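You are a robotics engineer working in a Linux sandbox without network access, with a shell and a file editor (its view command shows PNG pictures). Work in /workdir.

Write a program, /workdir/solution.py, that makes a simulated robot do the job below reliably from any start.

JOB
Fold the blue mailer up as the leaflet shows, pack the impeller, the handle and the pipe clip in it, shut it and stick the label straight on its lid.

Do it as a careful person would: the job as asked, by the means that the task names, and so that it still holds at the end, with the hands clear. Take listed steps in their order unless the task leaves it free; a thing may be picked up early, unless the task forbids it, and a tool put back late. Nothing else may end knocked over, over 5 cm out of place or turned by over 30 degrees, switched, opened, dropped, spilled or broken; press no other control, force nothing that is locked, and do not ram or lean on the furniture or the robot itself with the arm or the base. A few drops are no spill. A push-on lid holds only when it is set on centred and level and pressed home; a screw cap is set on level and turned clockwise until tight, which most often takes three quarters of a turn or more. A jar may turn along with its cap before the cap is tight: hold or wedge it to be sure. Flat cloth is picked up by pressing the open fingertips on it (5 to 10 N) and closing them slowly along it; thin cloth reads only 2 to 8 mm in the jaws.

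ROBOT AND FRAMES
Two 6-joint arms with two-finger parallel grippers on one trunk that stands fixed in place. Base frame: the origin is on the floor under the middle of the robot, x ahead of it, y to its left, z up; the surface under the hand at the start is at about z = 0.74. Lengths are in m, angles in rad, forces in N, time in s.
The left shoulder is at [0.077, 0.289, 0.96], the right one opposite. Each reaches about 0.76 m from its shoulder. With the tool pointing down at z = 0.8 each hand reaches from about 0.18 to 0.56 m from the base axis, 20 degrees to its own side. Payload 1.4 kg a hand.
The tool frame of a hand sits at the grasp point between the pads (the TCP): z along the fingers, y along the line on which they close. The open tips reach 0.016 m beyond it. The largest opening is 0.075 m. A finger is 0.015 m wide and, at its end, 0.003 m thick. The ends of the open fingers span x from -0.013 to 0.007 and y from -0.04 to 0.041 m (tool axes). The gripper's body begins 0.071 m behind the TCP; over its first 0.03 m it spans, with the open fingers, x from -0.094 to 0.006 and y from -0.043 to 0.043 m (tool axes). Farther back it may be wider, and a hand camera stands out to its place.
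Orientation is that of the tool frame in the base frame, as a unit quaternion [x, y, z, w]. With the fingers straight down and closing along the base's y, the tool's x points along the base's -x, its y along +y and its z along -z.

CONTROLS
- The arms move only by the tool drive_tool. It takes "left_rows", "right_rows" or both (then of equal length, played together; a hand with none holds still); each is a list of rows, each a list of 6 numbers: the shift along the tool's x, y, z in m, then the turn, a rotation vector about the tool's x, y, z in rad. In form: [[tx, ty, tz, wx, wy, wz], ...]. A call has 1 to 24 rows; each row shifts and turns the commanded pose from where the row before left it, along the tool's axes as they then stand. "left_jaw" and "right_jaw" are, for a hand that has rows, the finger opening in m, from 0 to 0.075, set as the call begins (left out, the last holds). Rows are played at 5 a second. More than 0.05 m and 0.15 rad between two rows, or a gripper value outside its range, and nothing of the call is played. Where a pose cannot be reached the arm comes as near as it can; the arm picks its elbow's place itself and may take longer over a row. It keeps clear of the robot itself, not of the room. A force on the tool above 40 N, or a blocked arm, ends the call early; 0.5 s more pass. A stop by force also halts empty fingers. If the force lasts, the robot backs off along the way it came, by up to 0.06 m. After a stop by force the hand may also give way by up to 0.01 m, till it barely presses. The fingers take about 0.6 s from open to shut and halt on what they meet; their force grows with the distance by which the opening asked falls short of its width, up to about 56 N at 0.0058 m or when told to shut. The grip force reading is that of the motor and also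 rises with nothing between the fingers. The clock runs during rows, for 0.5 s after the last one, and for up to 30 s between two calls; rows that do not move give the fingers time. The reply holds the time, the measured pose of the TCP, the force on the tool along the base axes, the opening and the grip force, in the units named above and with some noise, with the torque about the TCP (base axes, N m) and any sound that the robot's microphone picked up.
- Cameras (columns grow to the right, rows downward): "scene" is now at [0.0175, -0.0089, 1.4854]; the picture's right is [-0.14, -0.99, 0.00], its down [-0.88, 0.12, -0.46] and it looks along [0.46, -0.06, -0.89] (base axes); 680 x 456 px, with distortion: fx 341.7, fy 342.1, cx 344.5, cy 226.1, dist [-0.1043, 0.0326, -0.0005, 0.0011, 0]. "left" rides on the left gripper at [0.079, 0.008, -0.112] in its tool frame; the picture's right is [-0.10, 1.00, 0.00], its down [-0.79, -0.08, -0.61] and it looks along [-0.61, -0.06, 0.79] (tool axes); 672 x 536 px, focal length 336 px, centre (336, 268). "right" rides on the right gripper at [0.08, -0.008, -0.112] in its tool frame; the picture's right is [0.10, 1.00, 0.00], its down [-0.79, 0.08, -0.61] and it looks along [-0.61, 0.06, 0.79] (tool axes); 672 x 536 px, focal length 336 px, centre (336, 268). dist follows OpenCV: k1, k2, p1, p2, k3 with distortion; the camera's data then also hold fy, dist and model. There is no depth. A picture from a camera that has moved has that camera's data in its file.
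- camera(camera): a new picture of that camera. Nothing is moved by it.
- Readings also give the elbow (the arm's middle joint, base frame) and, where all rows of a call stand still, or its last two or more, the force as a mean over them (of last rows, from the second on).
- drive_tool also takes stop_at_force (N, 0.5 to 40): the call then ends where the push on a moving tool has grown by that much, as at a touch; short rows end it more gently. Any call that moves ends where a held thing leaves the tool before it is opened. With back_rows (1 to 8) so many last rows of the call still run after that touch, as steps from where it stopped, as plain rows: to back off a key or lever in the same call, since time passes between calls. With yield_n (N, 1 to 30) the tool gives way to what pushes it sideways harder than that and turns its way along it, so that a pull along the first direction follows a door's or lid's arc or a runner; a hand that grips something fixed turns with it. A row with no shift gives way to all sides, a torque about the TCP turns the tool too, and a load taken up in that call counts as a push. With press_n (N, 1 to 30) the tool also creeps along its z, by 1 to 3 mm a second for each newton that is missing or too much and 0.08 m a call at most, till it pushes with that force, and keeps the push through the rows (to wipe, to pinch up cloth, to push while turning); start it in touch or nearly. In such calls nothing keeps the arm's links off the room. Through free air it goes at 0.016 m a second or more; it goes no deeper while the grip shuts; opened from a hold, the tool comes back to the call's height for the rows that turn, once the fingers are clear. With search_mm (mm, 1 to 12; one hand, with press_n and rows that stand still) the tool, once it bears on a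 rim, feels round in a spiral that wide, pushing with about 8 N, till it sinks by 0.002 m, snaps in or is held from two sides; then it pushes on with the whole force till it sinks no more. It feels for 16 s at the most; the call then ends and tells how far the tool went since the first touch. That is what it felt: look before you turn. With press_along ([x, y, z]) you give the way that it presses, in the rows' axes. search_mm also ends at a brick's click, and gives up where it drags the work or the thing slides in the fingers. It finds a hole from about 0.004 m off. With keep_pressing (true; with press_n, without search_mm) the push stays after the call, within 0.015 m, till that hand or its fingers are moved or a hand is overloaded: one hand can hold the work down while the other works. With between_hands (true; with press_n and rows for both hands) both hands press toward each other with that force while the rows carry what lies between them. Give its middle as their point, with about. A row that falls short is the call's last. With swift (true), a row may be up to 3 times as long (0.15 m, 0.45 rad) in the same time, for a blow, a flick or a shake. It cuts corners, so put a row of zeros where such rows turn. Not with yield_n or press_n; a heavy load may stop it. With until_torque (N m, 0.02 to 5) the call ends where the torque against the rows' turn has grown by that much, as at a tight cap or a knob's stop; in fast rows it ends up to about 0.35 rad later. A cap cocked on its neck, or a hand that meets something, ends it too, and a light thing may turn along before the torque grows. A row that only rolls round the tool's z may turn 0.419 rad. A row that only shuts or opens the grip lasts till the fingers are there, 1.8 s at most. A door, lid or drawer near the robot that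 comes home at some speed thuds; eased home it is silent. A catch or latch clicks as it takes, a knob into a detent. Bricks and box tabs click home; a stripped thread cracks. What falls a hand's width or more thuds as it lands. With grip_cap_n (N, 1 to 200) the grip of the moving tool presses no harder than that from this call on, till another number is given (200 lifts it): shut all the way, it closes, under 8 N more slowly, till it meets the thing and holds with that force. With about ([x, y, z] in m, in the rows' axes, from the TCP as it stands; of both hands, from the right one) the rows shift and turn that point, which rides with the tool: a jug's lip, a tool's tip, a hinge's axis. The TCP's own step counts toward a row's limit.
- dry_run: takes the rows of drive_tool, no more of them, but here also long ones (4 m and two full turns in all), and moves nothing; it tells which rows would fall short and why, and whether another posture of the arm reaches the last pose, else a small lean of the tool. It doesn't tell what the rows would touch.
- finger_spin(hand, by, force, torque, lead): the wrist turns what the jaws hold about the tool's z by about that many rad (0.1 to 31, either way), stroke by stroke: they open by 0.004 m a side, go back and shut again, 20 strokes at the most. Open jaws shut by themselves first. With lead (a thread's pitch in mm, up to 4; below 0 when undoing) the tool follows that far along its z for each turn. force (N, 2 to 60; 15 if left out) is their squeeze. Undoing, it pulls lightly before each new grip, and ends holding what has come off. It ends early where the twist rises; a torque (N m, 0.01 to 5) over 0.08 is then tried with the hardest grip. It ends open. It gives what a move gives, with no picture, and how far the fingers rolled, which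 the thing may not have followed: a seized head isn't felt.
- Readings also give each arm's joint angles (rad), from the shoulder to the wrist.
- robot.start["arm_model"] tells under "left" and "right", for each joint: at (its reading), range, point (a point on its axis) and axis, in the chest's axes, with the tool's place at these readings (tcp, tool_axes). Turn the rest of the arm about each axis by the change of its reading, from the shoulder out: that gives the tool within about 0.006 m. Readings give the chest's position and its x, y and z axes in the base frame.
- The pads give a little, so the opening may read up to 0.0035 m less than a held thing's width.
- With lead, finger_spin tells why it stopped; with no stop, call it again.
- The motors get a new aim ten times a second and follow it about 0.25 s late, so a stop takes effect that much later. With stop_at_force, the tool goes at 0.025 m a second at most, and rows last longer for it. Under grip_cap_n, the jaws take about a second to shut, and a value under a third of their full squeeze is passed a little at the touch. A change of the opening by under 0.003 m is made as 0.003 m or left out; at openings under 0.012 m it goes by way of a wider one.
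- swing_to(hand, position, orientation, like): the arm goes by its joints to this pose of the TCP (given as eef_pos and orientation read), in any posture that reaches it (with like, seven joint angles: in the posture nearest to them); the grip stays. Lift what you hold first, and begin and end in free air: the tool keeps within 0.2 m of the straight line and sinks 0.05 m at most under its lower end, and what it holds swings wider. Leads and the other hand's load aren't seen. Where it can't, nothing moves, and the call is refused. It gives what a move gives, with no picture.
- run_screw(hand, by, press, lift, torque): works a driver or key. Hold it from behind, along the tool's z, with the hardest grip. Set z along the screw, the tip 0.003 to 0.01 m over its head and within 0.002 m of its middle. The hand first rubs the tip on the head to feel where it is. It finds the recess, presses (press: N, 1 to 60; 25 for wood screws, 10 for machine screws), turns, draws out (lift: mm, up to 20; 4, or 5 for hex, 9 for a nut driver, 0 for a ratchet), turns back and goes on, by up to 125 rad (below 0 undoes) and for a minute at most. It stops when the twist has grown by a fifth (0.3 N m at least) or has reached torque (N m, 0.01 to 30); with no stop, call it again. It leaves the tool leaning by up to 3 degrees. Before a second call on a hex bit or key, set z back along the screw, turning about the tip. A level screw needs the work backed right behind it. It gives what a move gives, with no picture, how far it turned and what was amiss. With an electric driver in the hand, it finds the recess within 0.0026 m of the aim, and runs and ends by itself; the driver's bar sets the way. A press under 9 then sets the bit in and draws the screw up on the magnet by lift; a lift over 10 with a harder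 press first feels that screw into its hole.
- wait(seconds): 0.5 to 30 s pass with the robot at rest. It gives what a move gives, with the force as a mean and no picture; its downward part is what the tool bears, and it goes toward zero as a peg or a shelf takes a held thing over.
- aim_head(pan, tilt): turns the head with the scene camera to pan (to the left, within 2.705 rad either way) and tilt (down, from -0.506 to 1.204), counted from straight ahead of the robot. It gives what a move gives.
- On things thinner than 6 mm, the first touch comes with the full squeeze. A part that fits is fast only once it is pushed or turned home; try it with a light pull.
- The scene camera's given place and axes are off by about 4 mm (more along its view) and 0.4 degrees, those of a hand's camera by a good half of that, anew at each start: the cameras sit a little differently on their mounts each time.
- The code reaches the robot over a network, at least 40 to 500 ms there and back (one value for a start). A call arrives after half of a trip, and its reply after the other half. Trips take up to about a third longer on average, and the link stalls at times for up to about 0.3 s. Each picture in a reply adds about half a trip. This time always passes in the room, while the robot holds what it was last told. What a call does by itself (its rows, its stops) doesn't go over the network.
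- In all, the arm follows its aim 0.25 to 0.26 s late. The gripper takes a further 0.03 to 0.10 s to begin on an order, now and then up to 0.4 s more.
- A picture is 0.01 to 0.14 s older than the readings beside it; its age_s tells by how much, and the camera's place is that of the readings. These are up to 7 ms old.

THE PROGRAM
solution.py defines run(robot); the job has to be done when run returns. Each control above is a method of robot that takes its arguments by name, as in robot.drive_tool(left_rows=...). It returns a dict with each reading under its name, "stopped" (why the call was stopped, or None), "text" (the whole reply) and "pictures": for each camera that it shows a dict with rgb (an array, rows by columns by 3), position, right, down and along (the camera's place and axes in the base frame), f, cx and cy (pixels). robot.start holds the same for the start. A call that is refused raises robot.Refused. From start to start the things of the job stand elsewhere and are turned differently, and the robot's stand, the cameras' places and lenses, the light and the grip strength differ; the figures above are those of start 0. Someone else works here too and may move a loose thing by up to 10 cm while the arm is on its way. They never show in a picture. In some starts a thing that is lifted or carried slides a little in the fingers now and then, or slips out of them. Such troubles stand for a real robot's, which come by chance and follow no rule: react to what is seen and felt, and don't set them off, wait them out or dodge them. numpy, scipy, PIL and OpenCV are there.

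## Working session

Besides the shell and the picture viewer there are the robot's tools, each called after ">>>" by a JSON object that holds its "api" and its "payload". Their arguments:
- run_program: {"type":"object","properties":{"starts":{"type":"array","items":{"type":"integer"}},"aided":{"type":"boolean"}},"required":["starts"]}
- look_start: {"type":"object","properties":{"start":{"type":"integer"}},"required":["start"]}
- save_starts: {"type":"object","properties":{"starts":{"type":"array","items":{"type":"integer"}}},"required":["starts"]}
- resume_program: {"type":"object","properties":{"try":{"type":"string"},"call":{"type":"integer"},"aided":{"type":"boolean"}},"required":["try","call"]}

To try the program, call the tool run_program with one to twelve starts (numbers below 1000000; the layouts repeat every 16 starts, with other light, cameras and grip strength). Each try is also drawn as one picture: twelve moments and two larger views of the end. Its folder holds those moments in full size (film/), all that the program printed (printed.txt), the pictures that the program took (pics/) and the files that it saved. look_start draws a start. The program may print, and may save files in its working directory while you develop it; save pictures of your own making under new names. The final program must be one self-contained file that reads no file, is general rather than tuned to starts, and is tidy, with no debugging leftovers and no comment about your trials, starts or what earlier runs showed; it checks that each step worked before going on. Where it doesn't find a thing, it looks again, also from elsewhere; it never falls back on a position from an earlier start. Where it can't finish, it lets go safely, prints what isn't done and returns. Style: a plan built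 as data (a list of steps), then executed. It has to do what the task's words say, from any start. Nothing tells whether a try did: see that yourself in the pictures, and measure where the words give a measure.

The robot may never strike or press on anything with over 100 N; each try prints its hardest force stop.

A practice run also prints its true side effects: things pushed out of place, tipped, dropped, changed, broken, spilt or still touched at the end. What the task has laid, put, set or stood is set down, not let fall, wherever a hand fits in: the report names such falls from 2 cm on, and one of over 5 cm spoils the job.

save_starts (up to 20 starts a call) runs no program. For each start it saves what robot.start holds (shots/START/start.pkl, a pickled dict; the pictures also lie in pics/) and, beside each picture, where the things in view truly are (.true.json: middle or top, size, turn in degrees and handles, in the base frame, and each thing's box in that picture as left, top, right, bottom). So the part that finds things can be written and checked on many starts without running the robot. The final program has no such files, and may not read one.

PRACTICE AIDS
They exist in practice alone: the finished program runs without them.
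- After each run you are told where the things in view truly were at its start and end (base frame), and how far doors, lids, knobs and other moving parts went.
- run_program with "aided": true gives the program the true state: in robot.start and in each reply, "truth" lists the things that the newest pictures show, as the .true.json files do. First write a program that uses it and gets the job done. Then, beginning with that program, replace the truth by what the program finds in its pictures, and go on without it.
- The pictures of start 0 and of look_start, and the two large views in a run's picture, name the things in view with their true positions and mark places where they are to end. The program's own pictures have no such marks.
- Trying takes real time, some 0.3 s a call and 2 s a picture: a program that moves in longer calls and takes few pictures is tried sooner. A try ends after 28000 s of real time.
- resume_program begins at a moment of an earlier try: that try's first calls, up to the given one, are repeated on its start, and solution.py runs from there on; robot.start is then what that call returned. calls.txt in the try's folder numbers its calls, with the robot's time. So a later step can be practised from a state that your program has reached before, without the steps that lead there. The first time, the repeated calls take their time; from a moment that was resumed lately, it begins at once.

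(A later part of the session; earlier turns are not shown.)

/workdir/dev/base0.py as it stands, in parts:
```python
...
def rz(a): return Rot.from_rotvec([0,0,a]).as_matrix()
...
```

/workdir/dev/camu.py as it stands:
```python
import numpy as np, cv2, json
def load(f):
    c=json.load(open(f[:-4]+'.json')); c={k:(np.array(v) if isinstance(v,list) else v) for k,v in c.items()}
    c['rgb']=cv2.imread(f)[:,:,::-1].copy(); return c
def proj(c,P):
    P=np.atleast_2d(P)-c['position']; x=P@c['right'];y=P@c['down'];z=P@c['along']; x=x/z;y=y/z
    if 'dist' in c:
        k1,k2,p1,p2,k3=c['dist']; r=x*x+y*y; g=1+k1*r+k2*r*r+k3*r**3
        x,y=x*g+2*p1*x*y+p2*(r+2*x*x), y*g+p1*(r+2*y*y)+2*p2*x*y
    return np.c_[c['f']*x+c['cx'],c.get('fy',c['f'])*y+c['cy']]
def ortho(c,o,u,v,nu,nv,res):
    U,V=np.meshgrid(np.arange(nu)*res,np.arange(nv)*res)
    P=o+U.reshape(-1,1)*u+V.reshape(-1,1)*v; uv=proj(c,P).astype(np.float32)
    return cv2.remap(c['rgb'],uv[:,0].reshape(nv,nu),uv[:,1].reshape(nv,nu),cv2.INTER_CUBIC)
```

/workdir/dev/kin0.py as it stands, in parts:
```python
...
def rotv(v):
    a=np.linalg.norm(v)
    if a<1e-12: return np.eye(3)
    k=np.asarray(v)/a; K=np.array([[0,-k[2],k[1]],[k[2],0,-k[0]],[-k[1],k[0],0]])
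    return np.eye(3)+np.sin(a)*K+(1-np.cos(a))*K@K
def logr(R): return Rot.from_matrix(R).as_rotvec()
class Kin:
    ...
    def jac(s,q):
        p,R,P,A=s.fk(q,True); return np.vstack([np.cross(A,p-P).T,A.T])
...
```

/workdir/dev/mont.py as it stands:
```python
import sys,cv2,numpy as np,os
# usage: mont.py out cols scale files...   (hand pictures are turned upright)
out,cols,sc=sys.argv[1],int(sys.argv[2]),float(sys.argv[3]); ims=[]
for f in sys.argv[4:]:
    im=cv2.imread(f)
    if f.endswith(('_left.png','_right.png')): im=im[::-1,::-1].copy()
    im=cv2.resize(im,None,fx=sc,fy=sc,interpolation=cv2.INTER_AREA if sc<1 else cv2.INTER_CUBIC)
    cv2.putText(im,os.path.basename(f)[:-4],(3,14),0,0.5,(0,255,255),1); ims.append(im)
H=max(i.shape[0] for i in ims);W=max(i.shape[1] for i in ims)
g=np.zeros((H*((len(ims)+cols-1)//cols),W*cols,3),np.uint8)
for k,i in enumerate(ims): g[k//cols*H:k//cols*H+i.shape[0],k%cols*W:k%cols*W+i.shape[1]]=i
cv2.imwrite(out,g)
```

View /tmp/a.png

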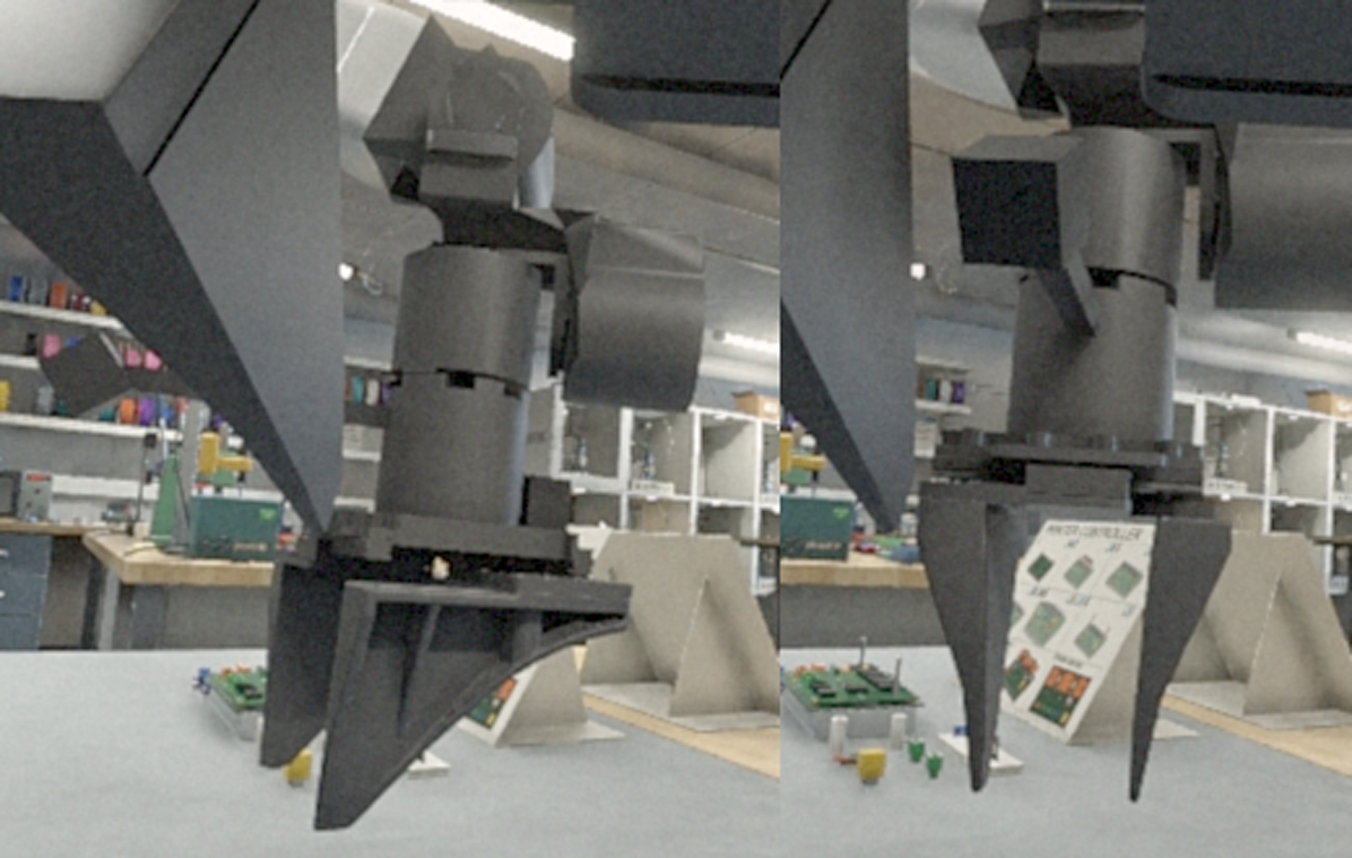

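View /tmp/b.png

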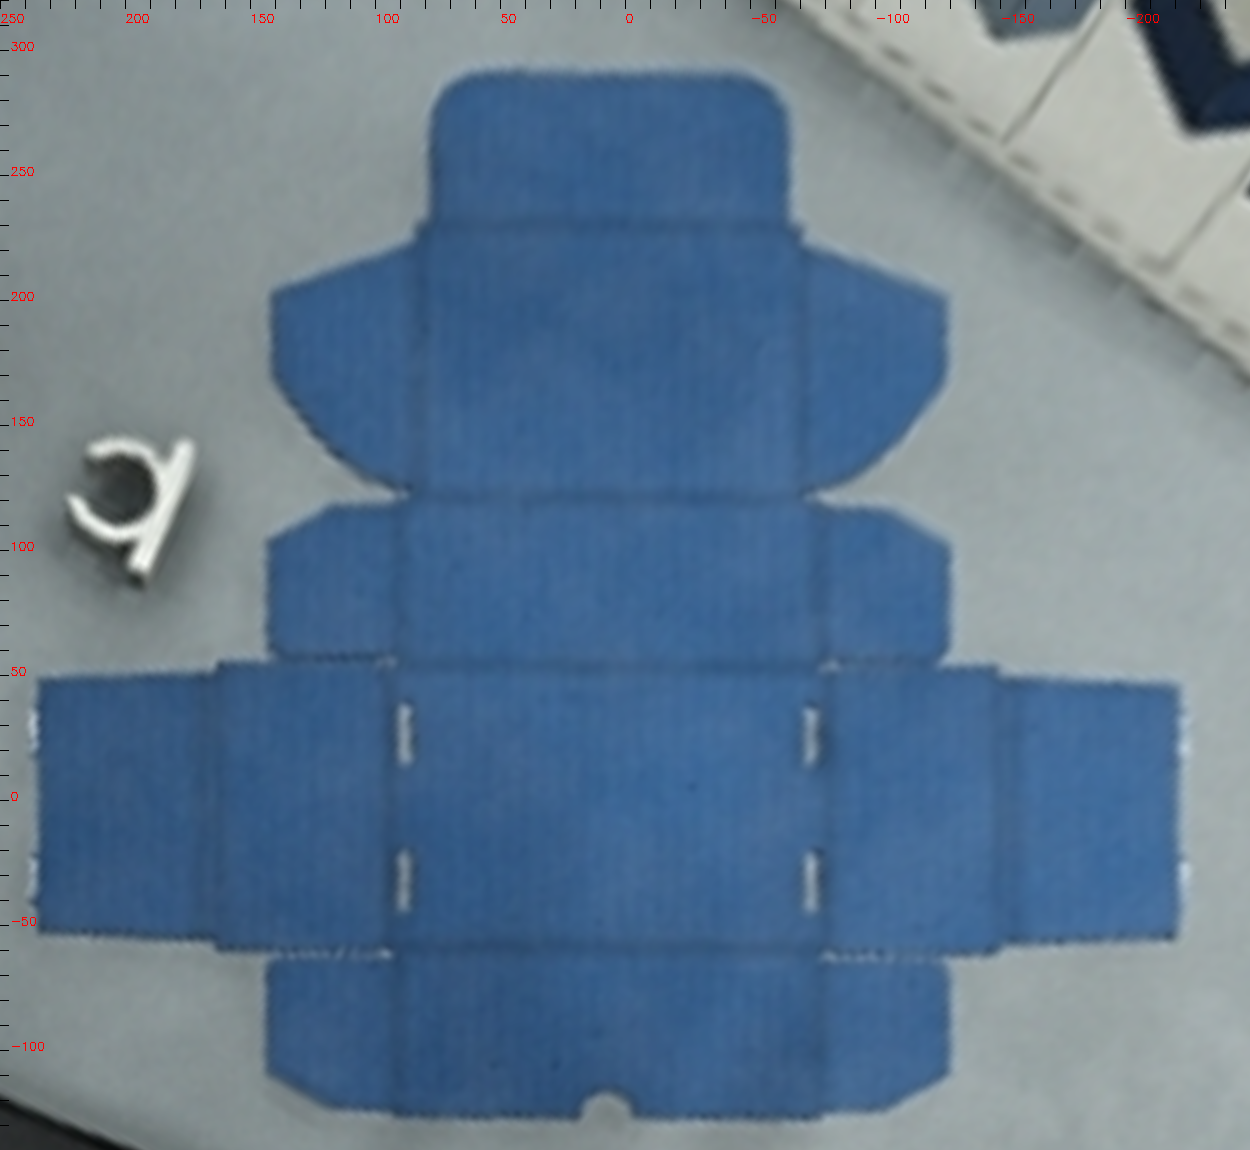

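```bash
cd /workdir/dev; python3 - <<'E'
import json,numpy as np,collections
np.set_printoptions(precision=1,suppress=True)
acc=collections.defaultdict(list)
for s in range(16):
    seen={}
    for c in ['scene','left','right']:
        for t in json.load(open(f'../shots/{s}/pics/000_{c}.true.json'))['things']: seen[t['name']]=t
    m=seen['blue mailer'];a=np.radians(m['yaw']+90);R=np.array([[np.cos(a),np.sin(a),0],[-np.sin(a),np.cos(a),0],[0,0,1]]);O=np.r_[m['centre'][:2],0.74]
    for n,t in seen.items():
        if 'pivot' in t:
            acc[n[12:]].append(np.r_[R@(t['pivot']-O),R@(t['centre']-O),R@(t['handles'][0]-O) if 'handles' in t else np.zeros(3)]*1000)
        if n=='blue mailer inside': acc['inside'].append(R@(t['top']-O)*1000)
for n in sorted(acc): print(n,len(acc[n]),np.mean(acc[n],0))
E
cat > blank.py <<'E'
import numpy as np
# half outline (Y>=0) in mm: X to the back, Y to the left
def half(p=None):
    g=dict(fx=-124,ex=136.5,e0=60,e1=121,ec=112,ed=106,ox=57.5,iy=228.5,i0=53,i1=51,wy=135.5,w0=172,w1=205,w2=226,tx=295,ty=72,ly=77.5,lx=233,tr=20)
    if p: g.update(p)
    class G: pass
    G.__dict__; v=type('v',(),g)
    segs=[[(v.fx,12),(v.fx,84)],[(-v.e1,87),(-v.e1,v.ec),(-v.ed,v.ex),(-v.e0-3,v.ex)],[(-v.ox,140),(-v.ox,156)],[(-v.i0,164),(-v.i1,v.iy),(-41,v.iy)],[(-17,v.iy),(17,v.iy)],
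      [(41,v.iy),(v.i1,v.iy),(v.i0,164)],[(v.ox,156),(v.ox,140)],[(v.e0+3,v.ex),(v.ed,v.ex),(v.e1,v.ec),(v.e1,100)],[(v.w0,v.wy),(v.w1,v.wy),(v.w2,v.ly+2)],[(v.lx+3,v.ty),(v.tx-v.tr,v.ty)],[(v.tx,v.ty-v.tr),(v.tx,0)]]
    return segs,g
def samples(p=None,n=None):
    segs,g=half(p); s0,_=half(); P=[];N=[]
    for s,z in zip(segs,s0):
        for a,b,a0,b0 in zip(s[:-1],s[1:],z[:-1],z[1:]):
            a=np.array(a,float);b=np.array(b,float);L=np.linalg.norm(np.subtract(b0,a0));k=max(2,int(L/3))
            t=np.linspace(1.5/L,1-1.5/L,k)[:,None];d=(b-a)/np.linalg.norm(b-a)
            P.append(a+t*(b-a));N.append(np.tile([-d[1],d[0]],(k,1)))
    P=np.vstack(P);N=np.vstack(N)
    P=np.vstack([P,P*[1,-1]]);N=np.vstack([N,N*[1,-1]])
    return np.c_[P/1000,np.full(len(P),0.002)],np.c_[N,np.zeros(len(N))]
E
cat > fit0.py <<'E'
from base0 import *; from kin0 import *; from camu import *; from blank import *
from scipy.optimize import least_squares
from scipy.ndimage import map_coordinates
def blue(rgb):
    f=cv2.GaussianBlur(rgb.astype(np.float32),(0,0),0.7); return (f[...,2]-f[...,0])/(f[...,2]+f[...,0]+20),f.mean(2),f[...,0]
def moved(c,x):
    R=rotv(x[3:6]); d=dict(c); d['position']=c['position']+x[:3]
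    for k in('right','down','along'): d[k]=R@c[k]
    return d
def edges(c,W,Nw,rad,B):
    uv=proj(c,W); n=proj(c,W+0.001*Nw)-uv; t=proj(c,W+0.001*np.cross(Nw,[0,0,1]))-uv; t/=np.linalg.norm(t,axis=1)[:,None]
    n=n-t*(n*t).sum(1)[:,None]; n/=np.linalg.norm(n,axis=1)[:,None]
    s=np.arange(-rad-4,rad+4.1,0.5); X=uv[:,None]+n[:,None]*s[None,:,None]
    H,Wd=B[0].shape; ok=(X[...,0].min(1)>1)&(X[...,0].max(1)<Wd-2)&(X[...,1].min(1)>1)&(X[...,1].max(1)<H-2)&((W-c['position'])@c['along']>0.03)
    b,l,r=[map_coordinates(k,[X[...,1],X[...,0]],order=1) for k in B]
    sc=(b[:,:-16]-b[:,16:]); good=(b[:,:-16]>0.25)&(b[:,16:]<0.15)&(r[:,16:]>75)
    g=(r[:,9:-7]-r[:,7:-9])*good; i=g.argmax(1); ok&=g.max(1)>5
    k=np.arange(len(W)); i=np.clip(i,1,g.shape[1]-2); a,m,z=g[k,i-1],g[k,i],g[k,i+1]; off=np.clip(0.5*(a-z)/(a-2*m+z-1e-6),-1,1)
    return ok,uv+n*(s[8:-8][i]+0.5*off)[:,None],n
def fitcam(c,W,Nw,x=None,rads=(40,30,20,10,5,3,3)):
    B=blue(c['rgb']); x=np.zeros(6) if x is None else x
    for rad in rads:
        ok,E,n=edges(moved(c,x),W,Nw,rad,B)
        f=lambda x:np.r_[((proj(moved(c,x),W[ok])-E[ok])*n[ok]).sum(1),x[:3]/0.03,x[3:]/0.1]
        r=least_squares(f,x,loss='soft_l1',f_scale=max(0.4,rad/10)); x=r.x
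    return x,ok,E,n,np.median(np.abs(r.fun[:-6]))
if __name__=='__main__':
    import glob
    a=np.radians(22.15);Rm=rz(a);O=np.array([0.395,-0.12,0.74]); P,N=samples(); W=P@Rm.T+O;Nw=N@Rm.T
    obs=[]
    for f in sorted(glob.glob('../runs/00[23]_start0/pics/*.png')):
        c=load(f)
        if c['along'][2]>-0.5: continue
        x,ok,E,n,res=fitcam(c,W,Nw)
        if ok.sum()<60 or res>0.6: print(f[-13:],'bad',ok.sum(),res); continue
        obs.append((c,x,ok,E,n,f))
    keys=list(half()[1]); g0=np.array([half()[1][k] for k in keys],float)
    def F(z):
        P,_=samples(dict(zip(keys,z[:len(keys)]))); W=P@Rm.T+O; out=[(z[:len(keys)]-g0)/3,[(z[keys.index('iy')]-228.5)*10]]
        for i,(c,x,ok,E,n,f) in enumerate(obs): out.append(((proj(moved(c,z[len(keys)+6*i:][:6]),W[ok])-E[ok])*n[ok]).sum(1))
        return np.concatenate(out)
    r=least_squares(F,np.r_[g0,np.concatenate([o[1] for o in obs])],loss='soft_l1',f_scale=0.4,x_scale='jac',max_nfev=15)
    print(dict(zip(keys,np.round(r.x[:len(keys)],1).tolist())),np.median(np.abs(r.fun)))
    for i,(c,_,ok,E,n,f) in enumerate(obs):
        x=r.x[len(keys)+6*i:][:6]; Rc=np.c_[c['right'],c['down'],c['along']]; tip=Rc@np.array([0,-0.005,0.15])
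        print(f[-25:],ok.sum(),'dpos',np.round(x[:3]*1000,1),'drot',np.round(x[3:]/D,2),'tip',np.round(1000*(x[:3]+rotv(x[3:])@tip-tip),1))
E
time python3 fit0.py
```

```text
back wall 15 [56.6  0.   1.  90.7 -0.1  1.   0.   0.   0. ]
front wall 14 [-56.5   0.1   1.  -90.2   0.1   1.    0.    0.    0. ]
inside 16 [ 4.  -0.1  3. ]
left back ear 8 [ 91.5  84.7   1.   89.4 110.    1.   85.3 129.4   1. ]
left front ear 10 [-91.   85.    1.  -88.9 109.9   1.  -85.1 129.5   1. ]
left inner wall 9 [  0.2 163.3   1.   -0.  196.7   1.    0.3 222.6   1. ]
left lid wing 1 [177.6  78.    1.  179.1 103.1   1.  189.8 128.8   1. ]
left outer wall 7 [  0.4  88.5   1.    0.4 122.7   1.    0.    0.    0. ]
left wall top 9 [  0.1 156.5   1.    0.3 160.    1.    0.    0.    0. ]
lid 6 [124.5   0.2   1.  179.6   0.3   1.    0.    0.    0. ]
right back ear 12 [  91.2  -85.     1.    89.1 -110.3    1.    85.3 -129.5    1. ]
right front ear 13 [ -91.4  -84.8    1.   -89.5 -110.1    1.   -85.4 -129.3    1. ]
right inner wall 11 [  -0.1 -163.1    1.     0.  -196.6    1.    -0.1 -222.5    1. ]
right lid wing 7 [ 177.9  -77.     1.   179.5 -102.     1.   190.5 -127.6    1. ]
right outer wall 16 [  -0.1  -88.3    1.    -0.  -122.5    1.     0.     0.     0. ]
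right wall top 16 [  -0.  -156.4    1.    -0.1 -159.9    1.     0.     0.     0. ]
tuck flap 2 [234.3   1.    1.  264.6   1.    1.  287.4   0.9   1. ]
{'fx': -124.0, 'ex': 137.2, 'e0': 60.1, 'e1': 120.9, 'ec': 111.1, 'ed': 106.1, 'ox': 58.0, 'iy': 228.5, 'i0': 53.7, 'i1': 50.9, 'wy': 135.7, 'w0': 171.9, 'w1': 206.7, 'w2': 226.6, 'tx': 295.8, 'ty': 72.6, 'ly': 77.8, 'lx': 233.1, 'tr': 20.1} 0.13104745248117253
_start0/pics/000_left.png 290 dpos [4.3 1.5 1.5] drot [-0.2   0.84  0.3 ] tip [2.5 1.5 0.2]
start0/pics/000_right.png 324 dpos [ 3.2  4.2 -3.7] drot [-1.86 -0.06 -1.84] tip [ 3.5 -2.5 -3.8]
start0/pics/000_scene.png 386 dpos [ 2.1 -0.8 -2.1] drot [-0.38 -0.27  0.12] tip [ 2.7 -1.5 -1.7]
start0/pics/002_scene.png 418 dpos [ 1.7 -2.4 -2.8] drot [-0.25 -0.31  0.11] tip [ 2.4 -2.8 -2.3]
start0/pics/013_right.png 234 dpos [ 2.9  3.7 -4.8] drot [-2.22 -0.57 -1.73] tip [ 4.4 -3.6 -4.2]
start0/pics/015_right.png 231 dpos [ 3.   4.  -4.7] drot [-2.23 -0.57 -1.76] tip [ 4.5 -3.4 -4.2]
start0/pics/017_right.png 197 dpos [ 5.5  2.  -4.8] drot [-2.2  -0.29 -1.86] tip [ 6.3 -5.6 -4.5]
_start0/pics/000_left.png 290 dpos [4.3 1.5 1.5] drot [-0.2   0.84  0.3 ] tip [2.5 1.5 0.2]
start0/pics/000_right.png 324 dpos [ 3.2  4.2 -3.7] drot [-1.86 -0.06 -1.84] tip [ 3.5 -2.5 -3.8]
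start0/pics/000_scene.png 386 dpos [ 2.1 -0.8 -2.1] drot [-0.38 -0.27  0.12] tip [ 2.7 -1.5 -1.7]
start0/pics/003_scene.png 418 dpos [ 1.7 -2.5 -2.8] drot [-0.24 -0.32  0.11] tip [ 2.4 -2.9 -2.4]
start0/pics/006_right.png 186 dpos [ 2.6  3.3 -5.2] drot [-2.27 -0.7  -1.62] tip [ 4.4 -4.  -4.5]
start0/pics/010_right.png 95 dpos [ 5.   6.8 -2.1] drot [-2.7   0.58 -1.16] tip [ 3.6 -0.9 -2.6]
start0/pics/014_right.png 104 dpos [ 2.4  7.1 -1.8] drot [-1.63  0.39 -1.77] tip [ 1.8  0.9 -2.6]
start0/pics/018_right.png 103 dpos [ 1.9  3.7 -2.5] drot [-1.05  0.29 -2.01] tip [ 1.7 -2.1 -3.3]
start0/pics/021_right.png 109 dpos [ 1.4  3.3 -5. ] drot [-1.25  0.1  -1.85] tip [ 1.5 -2.5 -5.3]
start0/pics/025_right.png 165 dpos [ 5.3  5.5 -2. ] drot [-0.58  0.73 -1.93] tip [ 4.4  0.4 -3.7]
_start0/pics/035_left.png 161 dpos [ 6.8  4.2 -1.1] drot [-0.12  0.56  0.5 ] tip [ 5.6  4.5 -1.7]
_start0/pics/039_left.png 132 dpos [4.  3.6 0.9] drot [-0.36  1.04  0.01] tip [ 1.8  2.9 -0.6]
_start0/pics/040_left.png 132 dpos [4.  3.6 0.9] drot [-0.35  1.04  0.02] tip [ 1.8  2.9 -0.6]
_start0/pics/043_left.png 114 dpos [6.3 2.5 2.4] drot [-0.74  0.66  0.5 ] tip [4.8 1.3 1.8]
_start0/pics/047_left.png 169 dpos [ 7.6  5.9 -1.3] drot [0.52 1.05 0.12] tip [ 5.3  7.2 -2.9]
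_start0/pics/055_left.png 217 dpos [4.4 0.8 0.9] drot [-0.27  0.84  0.14] tip [ 2.6  0.4 -0.3]
_start0/pics/060_left.png 192 dpos [ 2.2  5.  -1.4] drot [0.07 0.81 0.27] tip [ 0.1  5.4 -2. ]
_start0/pics/066_left.png 236 dpos [ 2.5 -0.2 -5.8] drot [0.45 1.27 0.4 ] tip [ 0.3  0.4 -5.2]
_start0/pics/068_left.png 236 dpos [ 2.8 -0.3 -5.8] drot [0.45 1.32 0.39] tip [ 0.5  0.3 -5.2]
real	0m17.337s
user	0m20.615s
sys	0m0.390s
```

```bash
cd /workdir/dev; python3 - <<'E'
import pickle
log=pickle.load(open('../runs/002_start0/log.pkl','rb'))
for n,r in log[7:14]:
    if n=='go': print(r['stopped'],[l for l in r['text'].split('\n') if not l.startswith(('left','right_','chest','head'))], [k for k in r if not k.startswith(('left','right'))])
E
```

```text
None ['t: 13.8', "right joints allow a turn about the tool's z of: [1.745, -2.269]"] ['stopped', 'text', 't', 'chest position', 'chest axes', 'head pan, tilt', 'truth']
None ['t: 17.4', 'right hand out of reach, approached as far as the arm can: row 9 (row 9: joint 4 at its end (1 is at the shoulder); short by 0.015 m and 0.087 rad)', "right joints allow a turn about the tool's z of: [1.745, -2.443]"] ['stopped', 'text', 't', 'chest position', 'chest axes', 'head pan, tilt', 'truth']
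None ['t: 19.2', 'right hand out of reach, approached as far as the arm can: row 1 (row 1: joint 4 at its end (1 is at the shoulder); short by 0.021 m and 0.0 rad)', "right joints allow a turn about the tool's z of: [1.745, -2.443]"] ['stopped', 'text', 't', 'chest position', 'chest axes', 'head pan, tilt', 'truth']
None ['t: 22.2', "right joints allow a turn about the tool's z of: [1.396, -2.793]"] ['stopped', 'text', 't', 'chest position', 'chest axes', 'head pan, tilt', 'truth']
```

```bash
cd /workdir/dev; cat > lib1.py <<'E'
import numpy as np, cv2, json, pickle, time
from scipy.spatial.transform import Rotation as Rot
from scipy.optimize import least_squares
from scipy.ndimage import map_coordinates
np.set_printoptions(precision=4, suppress=True, linewidth=170)
D=np.pi/180
DOWN = np.array([[-1.,0,0],[0,1,0],[0,0,-1]])
TIP=np.array([0.002,0,0.016])
def rx(a): return rotv([a*D,0,0])
def ry(a): return rotv([0,a*D,0])
def rz(a): return rotv([0,0,a*D])
def T(p=(0,0,0),R=np.eye(3)):
    M=np.eye(4);M[:3,:3]=R;M[:3,3]=p;return M
def inv(M): return T(-M[:3,:3].T@M[:3,3],M[:3,:3].T)
def ori(yaw=0,lean=0,side=0):
    "yaw: heading of the tool's -x; lean>0: points along the heading; side>0: points to the heading's left"
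    return rz(yaw)@rx(side)@ry(-lean)@DOWN
def lerp(A,B,step=0.02,turn=0.09,n=None):
    w=logr(A[:3,:3].T@B[:3,:3]); n=n or int(max(1,np.ceil(np.linalg.norm(B[:3,3]-A[:3,3])/step),np.ceil(np.linalg.norm(w)/turn)))
    return [T(A[:3,3]+(B[:3,3]-A[:3,3])*k/n,A[:3,:3]@rotv(w*k/n)) for k in range(1,n+1)]
class Arm:
    def __init__(s,h,start):
        s.h=h; s.k=Kin(start['arm_model'][h]); s.read(start)
        s.qc=s.q.copy(); s.cmd=s.fk(s.q); s.qd=s.q.copy(); s.dir=np.zeros(6)
        s.f=np.array([3.5,21,14,10,9,10])*1e-3; s.b=np.array([0,-2,-3,0,0,0])*1e-3; s.C=np.eye(4); s.goal=s.tip()
    def fk(s,q): return T(*s.k.fk(q))
    def read(s,r):
        q=np.array(r[s.h+'_joint angles'])[Kin.J]; s.q=q; s.force=np.array(r[s.h+'_force']); s.jaw=r[s.h+'_gripper_width']; s.grip=r[s.h+'_grasp_force']
    def tip(s): return s.C@s.fk(s.q)@T(TIP)
    def ik(s,M,q):
        M=inv(s.C)@M@T(-TIP); q,e=s.k.ik(M[:3,3],M[:3,:3],q)
        if e>1e-3: raise RuntimeError(f'{s.h} unreachable {M[:3,3]} q={q} e={e}')
        return q
    def plan(s,poses,force=None):
        out=[]
        for M in poses:
            q=s.ik(M,s.qd); d=q-s.qd; s.dir=np.where(np.abs(d)>4e-4,np.sign(d),s.dir); s.qd=q; s.goal=M
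            qc=q+s.b+s.dir*s.f
            if force is not None:
                p,R=s.k.fk(q); qc=qc+s.k.jac(q).T@np.r_[force,np.cross(R@TIP,force)]/KP
            out.append(np.clip(qc,s.k.rng[:,0]+0.003,s.k.rng[:,1]-0.003))
        return out
    def row(s,qc):
        M=s.fk(qc); E=inv(s.cmd)@M; s.cmd=M; s.qc=qc
        return [float(v) for v in (*E[:3,3],*logr(E[:3,:3]))]
KP=np.array([80,80,80,10,10,10.])
class Bot:
    def __init__(s,robot):
        s.r=robot; s.last=robot.start; s.a={h:Arm(h,robot.start) for h in('left','right')}; s.L=s.a['left'];s.R=s.a['right']; s.truth={}; s.log=[]
        s.take(robot.start)
    def take(s,r):
        s.last=r
        if 'left_joint angles' in r:
            for a in s.a.values(): a.read(r)
            s.log.append({h:(a.q,a.qc,a.qd,a.dir,a.force,np.array(r[h+'_ft_torque'])) for h,a in s.a.items()})
        s.fresh=[t['name'] for t in r.get('truth',[])]
        for t in r.get('truth',[]): s.truth[t['name']]=t
        x=[l for l in r['text'].split('\n') if not l.startswith(('left_','right_','chest','head','t:','taken')) and 'joints allow' not in l]
        if x or r['stopped']: print('  !!',r['stopped'],x)
        return r
    def play(s,paths,hold=2,force={},**kw):
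        qs={h:s.a[h].plan(p,force.get(h)) for h,p in paths.items()}; n=max(map(len,qs.values()))+hold
        qs={h:q+[q[-1]]*(n-len(q)) for h,q in qs.items()}; rows={h:[] for h in qs}
        for k in range(n):
            m=1
            for h in qs:
                E=inv(s.a[h].cmd)@s.a[h].fk(qs[h][k]); m=max(m,int(np.ceil(max(np.linalg.norm(E[:3,3])/0.046,np.linalg.norm(logr(E[:3,:3]))/0.14))))
            for h in qs:
                q0=s.a[h].qc
                for j in range(1,m+1): rows[h].append(s.a[h].row(q0+(qs[h][k]-q0)*j/m))
        for k in range(0,len(rows[h]),24):
            r=s.take(s.r.drive_tool(**{h+'_rows':rows[h][k:k+24] for h in rows},**kw))
            if r['stopped']: raise RuntimeError('stopped')
        return r
    def go(s,step=0.025,turn=0.1,hold=2,force={},fix=0,**kw):
        tg={h:kw.pop(h) for h in s.a if h in kw}; paths={}
        for h,t in tg.items():
            p=[s.a[h].goal]
            for M in (t if isinstance(t,list) else [t]): p+=lerp(p[-1],M,step,turn)
            paths[h]=p[1:]
        r=s.play(paths,hold,force,**kw)
        for _ in range(fix):
            for h in tg:
                a=s.a[h]; e=a.qd-a.q; k=(np.abs(e)>1.2e-3)
                a.b=a.b+np.where(k&(e*a.dir>0),e,0)*0; a.f=np.where(k&(e*a.dir!=0),np.clip(a.f+e*a.dir,0,0.05),a.f); a.dir=np.where(k,np.sign(e),a.dir)
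            r=s.play({h:[s.a[h].goal] for h in tg},2,force)
        return r
    def frame(s):
        m=s.truth['blue mailer']; return T([*m['centre'][:2],0.74],rz(m['yaw']+90))
    def cam(s,c): return s.take(s.r.camera(camera=c))['pictures'][c]
    def calib(s,h,F=None):
        a=s.a[h]; c=s.cam(h); F=s.frame() if F is None else F; P,N=samples(); W=P@F[:3,:3].T+F[:3,3]; Nw=N@F[:3,:3].T
        w=logr(a.C[:3,:3]); x0=np.r_[a.C[:3,:3]@c['position']+a.C[:3,3]-c['position'],w]
        x,ok,E,n,res=fitcam(c,W,Nw,x0)
        if ok.sum()>50 and res<0.5:
            R=rotv(x[3:]); old=a.tip(); a.C=T(c['position']+x[:3]-R@c['position'],R); a.goal=a.C@a.fk(a.qd)@T(TIP)
            print('calib',h,ok.sum(),round(res,2),'shift',(a.tip()-old)[:3,3]*1000,x[3:]/D)
        else: print('calib failed',h,ok.sum(),res)
    def show(s,tag,hs=('left','right')):
        F=inv(s.frame()); m=s.truth['blue mailer']; o=f"{tag} t={s.last.get('t')} "
        for h in hs:
            a=s.a[h]; o+=f"{h[0]}:{np.round((F@a.tip())[:3,3]*1000,1)} F{np.round(F[:3,:3]@a.force)} j{a.jaw*1000:.1f} "
        o+=f"box{m['centre']},{m['yaw']},{m['tilt']} "+' '.join(f"{''.join(w[0] for w in n.split()[2:])}={s.truth[n]['now']:.0f}" for n in sorted(s.fresh) if abs(s.truth[n].get('now',0))>0.6)
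        print(o)
def P(F,x,y,z,R): return F@T(np.array([x,y,z])/1000,R)
E
cat > build.sh <<'E'
#!/bin/bash
cd /workdir/dev
{ cat kin0.py; grep -v '^import\|^from' camu.py; grep -v '^import' blank.py | sed 's/ex=136.5/ex=137/;s/ox=57.5/ox=58/'; sed -n '/^def blue/,/^if __name__/p' fit0.py | head -n -1; cat lib1.py "$@"; } > ../solution.py
python3 -m py_compile ../solution.py
E
chmod +x build.sh
cat > e3.py <<'E'
def run(robot):
    b=Bot(robot); F=b.frame()
    RL=ori(-70,25); 
    # right hand: closing direction along X, one finger pushes the front wall's edge with its inner face
    RR=ori(90,15,-10)
    b.go(left=P(F,0,50,100,RL),right=P(F,-110,-50,80,RR),left_jaw=0.0,right_jaw=0.05,fix=1); b.show('above')
    b.calib('left'); b.calib('right'); b.cam('scene')
    b.go(left=P(F,0,50,10,RL),fix=1); b.show('l near')
    for z in(6,3,0,-3): b.go(left=P(F,0,50,z,RL),step=0.003); b.show(f'l {z}',['left'])
    b.go(left=P(F,0,50,0,RL),force={'left':[0,0,-10]}); b.show('l press')
    # the finger on the -X side
    fy=RR[:,1]*np.sign(RR[0,1])*25
    def pose(x,z): return P(F,x+fy[0],-50+fy[1],z+fy[2],RR)
    b.go(right=pose(-134,12),fix=1); b.show('r near'); b.calib('right')
    for z in(6,3,0,-3): b.go(right=pose(-134,z),step=0.003); b.show(f'r {z}',['right'])
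    b.go(right=pose(-114,-3),step=0.003); b.show('r push'); b.cam('right')
    for a in(10,20,35,50,70,90):
        b.go(right=pose(-56.5-57*np.cos(a*D),57*np.sin(a*D)-3),step=0.003); b.show(f'r arc{a}',['right'])
        if a in(20,50,90): b.cam('right')
    b.go(right=pose(-100,60),step=0.01); b.show('r off'); b.cam('scene'); b.show('end')
E
./build.sh e3.py
```

```text
(no output)
```

>>> {"api": "run_program", "payload": {"starts": [0], "aided": true}}

```text
start 0: the program ran to its end; ended at 55 s after 32 calls; force stops 0; side effects: wp mailer is still touched; picture: runs/004_start0/film.png
truly, at the start (base frame, m): blue mailer middle [0.395, -0.12, 0.741], turned -68.0 degrees; impeller middle [0.401, 0.254, 0.748], turned -122.0 degrees; blue mailer inside top [0.399, -0.118, 0.743], turned -68.0 degrees; handle middle [0.273, 0.15, 0.748], turned -152.0 degrees; pipe clip middle [0.431, 0.106, 0.748], turned 1.0 degrees; label middle [0.517, -0.489, 0.815], turned -67.0 degrees; blue mailer left inner wall middle [0.321, 0.062, 0.741], turned to 0.0 degrees (shut 90.0, open 0.0); blue mailer right front ear middle [0.354, -0.256, 0.741], turned to -0.0 degrees (shut 90.0, open 0.0); blue mailer front wall middle [0.312, -0.154, 0.741], turned to 0.0 degrees (shut 90.0, open 0.0); blue mailer left wall top middle [0.335, 0.028, 0.741], turned to 0.0 degrees (shut 90.0, open 0.0); blue mailer right outer wall middle [0.441, -0.233, 0.741], turned to -0.0 degrees (shut 90.0, open 0.0); blue mailer left outer wall middle [0.349, -0.006, 0.741], turned to -0.0 degrees (shut 90.0, open 0.0); blue mailer right wall top middle [0.455, -0.268, 0.741], turned to 0.0 degrees (shut 90.0, open 0.0); blue mailer left back ear middle [0.436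, 0.016, 0.741], turned to 0.0 degrees (shut 90.0, open 0.0); blue mailer right inner wall middle [0.469, -0.302, 0.741], turned to 0.0 degrees (shut 90.0, open 0.0); blue mailer left front ear middle [0.271, -0.052, 0.741], turned to -0.0 degrees (shut 90.0, open 0.0)
truly, at the end (base frame, m): blue mailer middle [0.395, -0.12, 0.741], turned -68.0 degrees; blue mailer inside top [0.399, -0.118, 0.743], turned -68.0 degrees; handle middle [0.273, 0.15, 0.748], turned -152.0 degrees; pipe clip middle [0.431, 0.106, 0.748], turned 1.0 degrees; label middle [0.517, -0.489, 0.815], turned -67.0 degrees; blue mailer left outer wall middle [0.349, -0.006, 0.741], turned to 0.0 degrees (shut 90.0, open 0.0); blue mailer right front ear middle [0.354, -0.255, 0.742], turned to 0.0 degrees (shut 90.0, open 0.0); blue mailer front wall middle [0.312, -0.154, 0.742], turned to 0.1 degrees (shut 90.0, open 0.0); blue mailer left front ear middle [0.271, -0.052, 0.742], turned to 0.0 degrees (shut 90.0, open 0.0); blue mailer left wall top middle [0.335, 0.028, 0.742], turned to -0.0 degrees (shut 90.0, open 0.0); blue mailer left back ear middle [0.436, 0.016, 0.742], turned to 0.0 degrees (shut 90.0, open 0.0); blue mailer back wall middle [0.479, -0.086, 0.741], turned to -0.0 degrees (shut 90.0, open 0.0); blue mailer right outer wall middle [0.441, -0.233, 0.741], turned to -0.0 degrees (shut 90.0, open 0.0); blue mailer left inner wall middle [0.321, 0.062, 0.742], turned to -0.0 degrees (shut 90.0, open 0.0); blue mailer right wall top middle [0.455, -0.268, 0.741], turned to -0.0 degrees (shut 90.0, open 0.0); blue mailer left lid wing middle [0.523, 0.042, 0.742], turned to 0.0 degrees (shut 90.0, open 0.0)
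truly, parts that move: blue mailer left inner wall turns from 90 (shut) to 0 (open) degrees: 0 at the start, 0 to 0 on the way, -0 at the end; blue mailer right front ear turns from 90 (shut) to 0 (open) degrees: -0 at the start, -0 to -0 on the way, 0 at the end; blue mailer front wall turns from 90 (shut) to 0 (open) degrees: 0 at the start, 0 to 0.1 on the way, 0.1 at the end; blue mailer left wall top turns from 90 (shut) to 0 (open) degrees: 0 at the start, 0 to 0 on the way, -0 at the end; blue mailer right outer wall turns from 90 (shut) to 0 (open) degrees: -0 at the start, -0 to -0 on the way, -0 at the end; blue mailer left outer wall turns from 90 (shut) to 0 (open) degrees: -0 at the start, -0 to -0 on the way, 0 at the end; blue mailer right wall top turns from 90 (shut) to 0 (open) degrees: 0 at the start, 0 to 0 on the way, -0 at the end; blue mailer left back ear turns from 90 (shut) to 0 (open) degrees: 0 at the start, 0 to 0 on the way, 0 at the end
 -4. -1.] j0.0 r:[-108.8  -50.6   81. ] F[ 1.  1. -1.] j50.0 box[0.395, -0.12, 0.741],-68.0,0 
calib left 213 0.12 shift [ 3.551   6.3763 -5.8639] [ 0.5963  1.2614 -0.6431]
calib right 175 0.2 shift [-0.9693 -1.8801 -4.556 ] [-1.6639  0.7831 -1.974 ]
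l near t=12.7 l:[ 0.4 48.4 10.4] F[1. 0. 1.] j0.0 r:[-110.   -52.1   76.7] F[ 1.  1. -1.] j50.0 box[0.395, -0.12, 0.741],-68.0,0 
l 6 t=14.5 l:[ 0.2 49.   9.7] F[ 1. -1.  2.] j0.0 box[0.395, -0.12, 0.741],-68.0,0 
l 3 t=16.3 l:[ 0.  49.6  5.9] F[1. 1. 2.] j0.0 box[0.395, -0.12, 0.741],-68.0,0 
l 0 t=18.1 l:[ 0.4 49.5  4.3] F[1. 1. 4.] j0.0 box[0.395, -0.12, 0.741],-68.0,0 
l -3 t=19.8 l:[-0.5 49.   4.4] F[-0.  2.  6.] j0.0 box[0.395, -0.12, 0.741],-68.0,0 
l press t=21.4 l:[-1.  49.7  4.2] F[0. 1. 5.] j0.0 r:[-108.9  -52.2   77.7] F[-0.  1. -2.] j50.0 box[0.395, -0.12, 0.741],-68.0,0 
r near t=25.0 l:[-1.2 50.1  4.1] F[-0.  2.  7.] j0.0 r:[-110.5  -49.4   16. ] F[-3.  1.  1.] j50.0 box[0.395, -0.12, 0.741],-68.0,0 
calib right 123 0.12 shift [1.2573 1.7992 2.1617] [-2.1434  0.5205 -1.8674]
r 6 t=27.8 r:[-107.3  -50.2   11.8] F[-0.  1.  3.] j50.0 box[0.395, -0.12, 0.741],-68.0,0 
r 3 t=29.6 r:[-106.5  -50.3    8.7] F[ 1. -1.  2.] j50.0 box[0.395, -0.12, 0.741],-68.0,0 
r 0 t=31.4 r:[-106.4  -50.5    5.7] F[0. 0. 2.] j50.0 box[0.395, -0.12, 0.741],-68.0,0 
r -3 t=33.1 r:[-106.2  -50.8    4.7] F[-1.  1.  6.] j50.0 box[0.395, -0.12, 0.741],-68.0,0 
r push t=35.9 l:[-1.6 49.9  3.6] F[-0.  1.  7.] j0.0 r:[-105.2  -49.9    2.3] F[-6. -1. 10.] j50.0 box[0.395, -0.12, 0.741],-68.0,0 
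r arc10 t=38.6 r:[-94.1 -49.6   8.7] F[ 0. -0. -2.] j50.0 box[0.395, -0.12, 0.741],-68.0,0 
r arc20 t=40.7 r:[-87.7 -49.3  19.4] F[-0. -1. -3.] j50.0 box[0.395, -0.12, 0.741],-68.0,0 
r arc35 t=43.8 r:[-82.1 -49.   31.8] F[-0.  0. -3.] j50.0 box[0.395, -0.12, 0.741],-68.0,0 
r arc50 t=46.1 r:[-72.6 -48.9  42.6] F[ 0. -0. -2.] j50.0 box[0.395, -0.12, 0.741],-68.0,0 
r arc70 t=49.5 r:[-60.  -48.9  51.3] F[-4. -0.  0.] j50.0 box[0.395, -0.12, 0.741],-68.0,0 
  !! None ['right hand out of reach, approached as far as the arm can: row 2 (row 2: the arm would meet the other arm; short by 0.003 m and 0.0 rad)']
r arc90 t=50.8 r:[-60.  -48.2  51.2] F[-3.  0.  1.] j50.0 box[0.395, -0.12, 0.741],-68.0,0 
r off t=53.8 l:[-1.3 50.2  3.9] F[1. 1. 7.] j0.0 r:[-95.8 -50.   60.2] F[ 3.  1. -2.] j50.0 box[0.395, -0.12, 0.741],-68.0,0 
end t=None l:[-1.3 50.2  3.9] F[1. 1. 7.] j0.0 r:[-95.8 -50.   60.2] F[ 3.  1. -2.] j50.0 box[0.395, -0.12, 0.741],-68.0,0
```

```bash
cd /workdir/runs/004_start0/pics; ls *.png | tr '\n' ' '; python3 ../../../dev/mont.py /tmp/a.png 2 1 $(ls *_right.png | sed -n '3,4p') $(ls *_scene.png | sed -n 2,3p)
```

```text
000_left.png 000_right.png 000_scene.png 004_left.png 005_right.png 006_scene.png 019_right.png 026_right.png 030_right.png 034_right.png 038_right.png 040_scene.png 
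```

View /tmp/a.png

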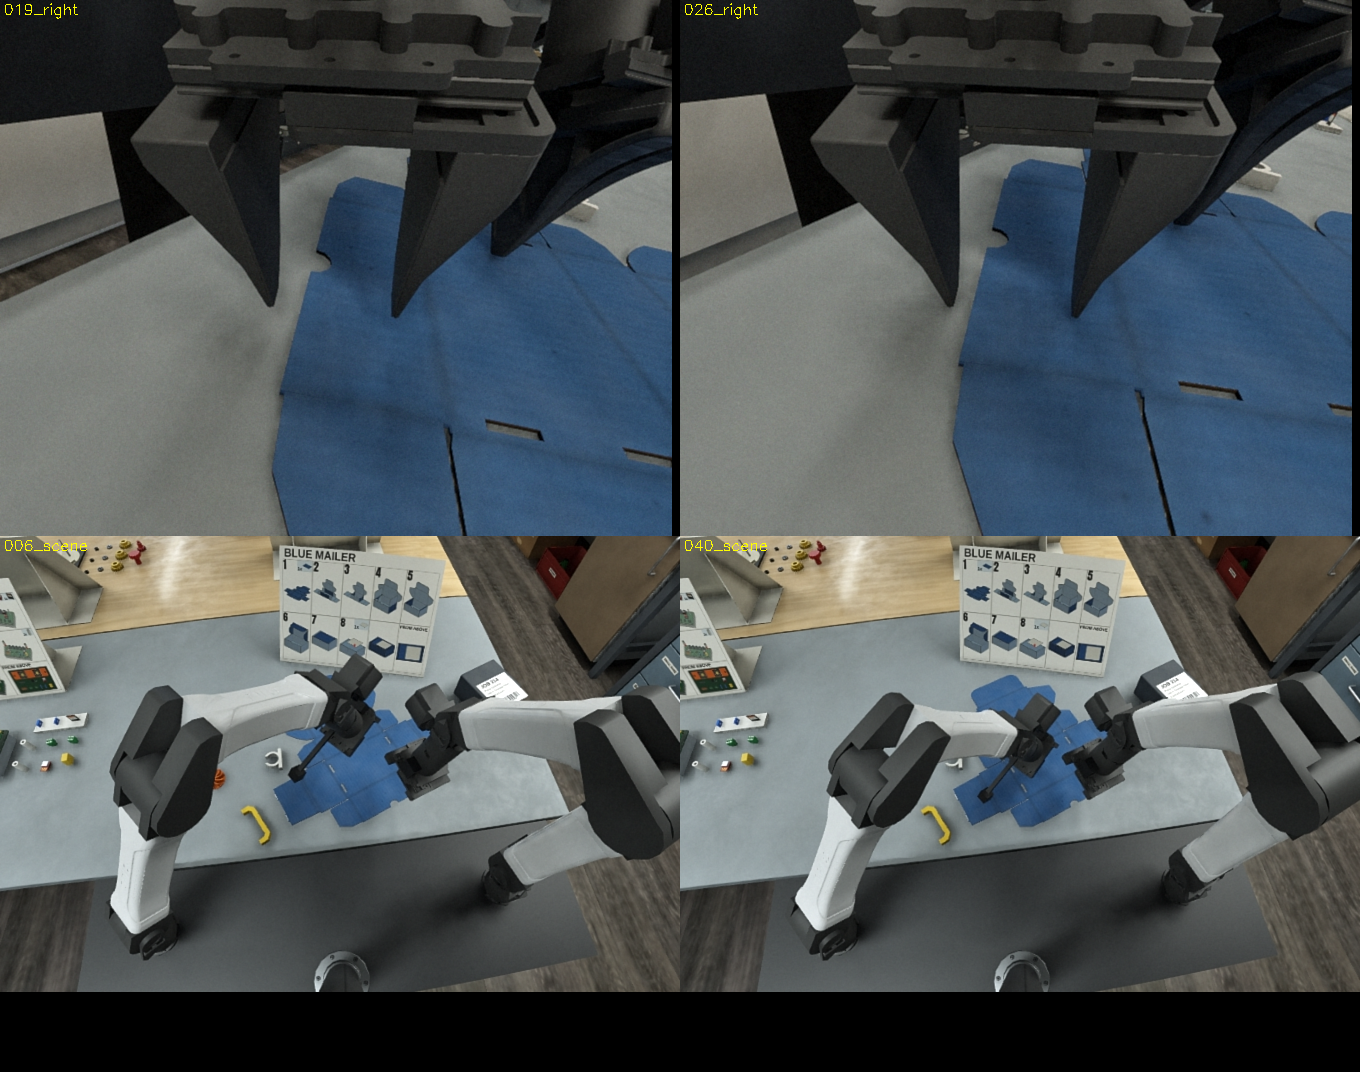

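```bash
cd /workdir/dev; cat > e4.py <<'E'
def run(robot):
    b=Bot(robot); F=b.frame(); rng=np.random.default_rng(0)
    W=T([0,0,0.74])
    b.go(left=P(W,330,330,120,ori(-20,15)),right=P(W,300,-370,120,ori(20,15)),left_jaw=0.0,right_jaw=0.0)
    for a in b.a.values(): a.f*=0; a.b*=0
    for k in range(14):
        x=rng.uniform(280,480); 
        b.go(left=P(W,x,rng.uniform(120,330),rng.uniform(60,200),ori(rng.uniform(-60,0),rng.uniform(10,35),rng.uniform(-15,15))),right=P(W,x-50,rng.uniform(-330,-120),rng.uniform(110,200),ori(rng.uniform(0,60),rng.uniform(10,35),rng.uniform(-15,15))),hold=4)
        for j in range(2):
            d=rng.choice([-1,1],6)*0.06
            b.play({h:[a.C@a.fk(a.qd+d*(i+1)/4)@T(TIP) for i in range(4)] for h,a in b.a.items()},hold=4)
    n=len(b.log)
    for x in (300,480):
        b.go(left=P(W,x,350,30,ori(-20,15)),right=P(W,x-30,-370,30,ori(20,15)),hold=4)
        for z in (10,0,-10,-20,-30,-40,-50,-40,-30,-20,-10,0,10):
            b.go(left=P(W,x,350,z,ori(-20,15)),right=P(W,x-30,-370,z,ori(20,15)),hold=4)
        b.go(left=P(W,x,350,60,ori(-20,15)),right=P(W,x-30,-370,60,ori(20,15)),hold=4)
    pickle.dump((n,b.log),open('log.pkl','wb'))
E
./build.sh e4.py
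```

```text
(no output)
```

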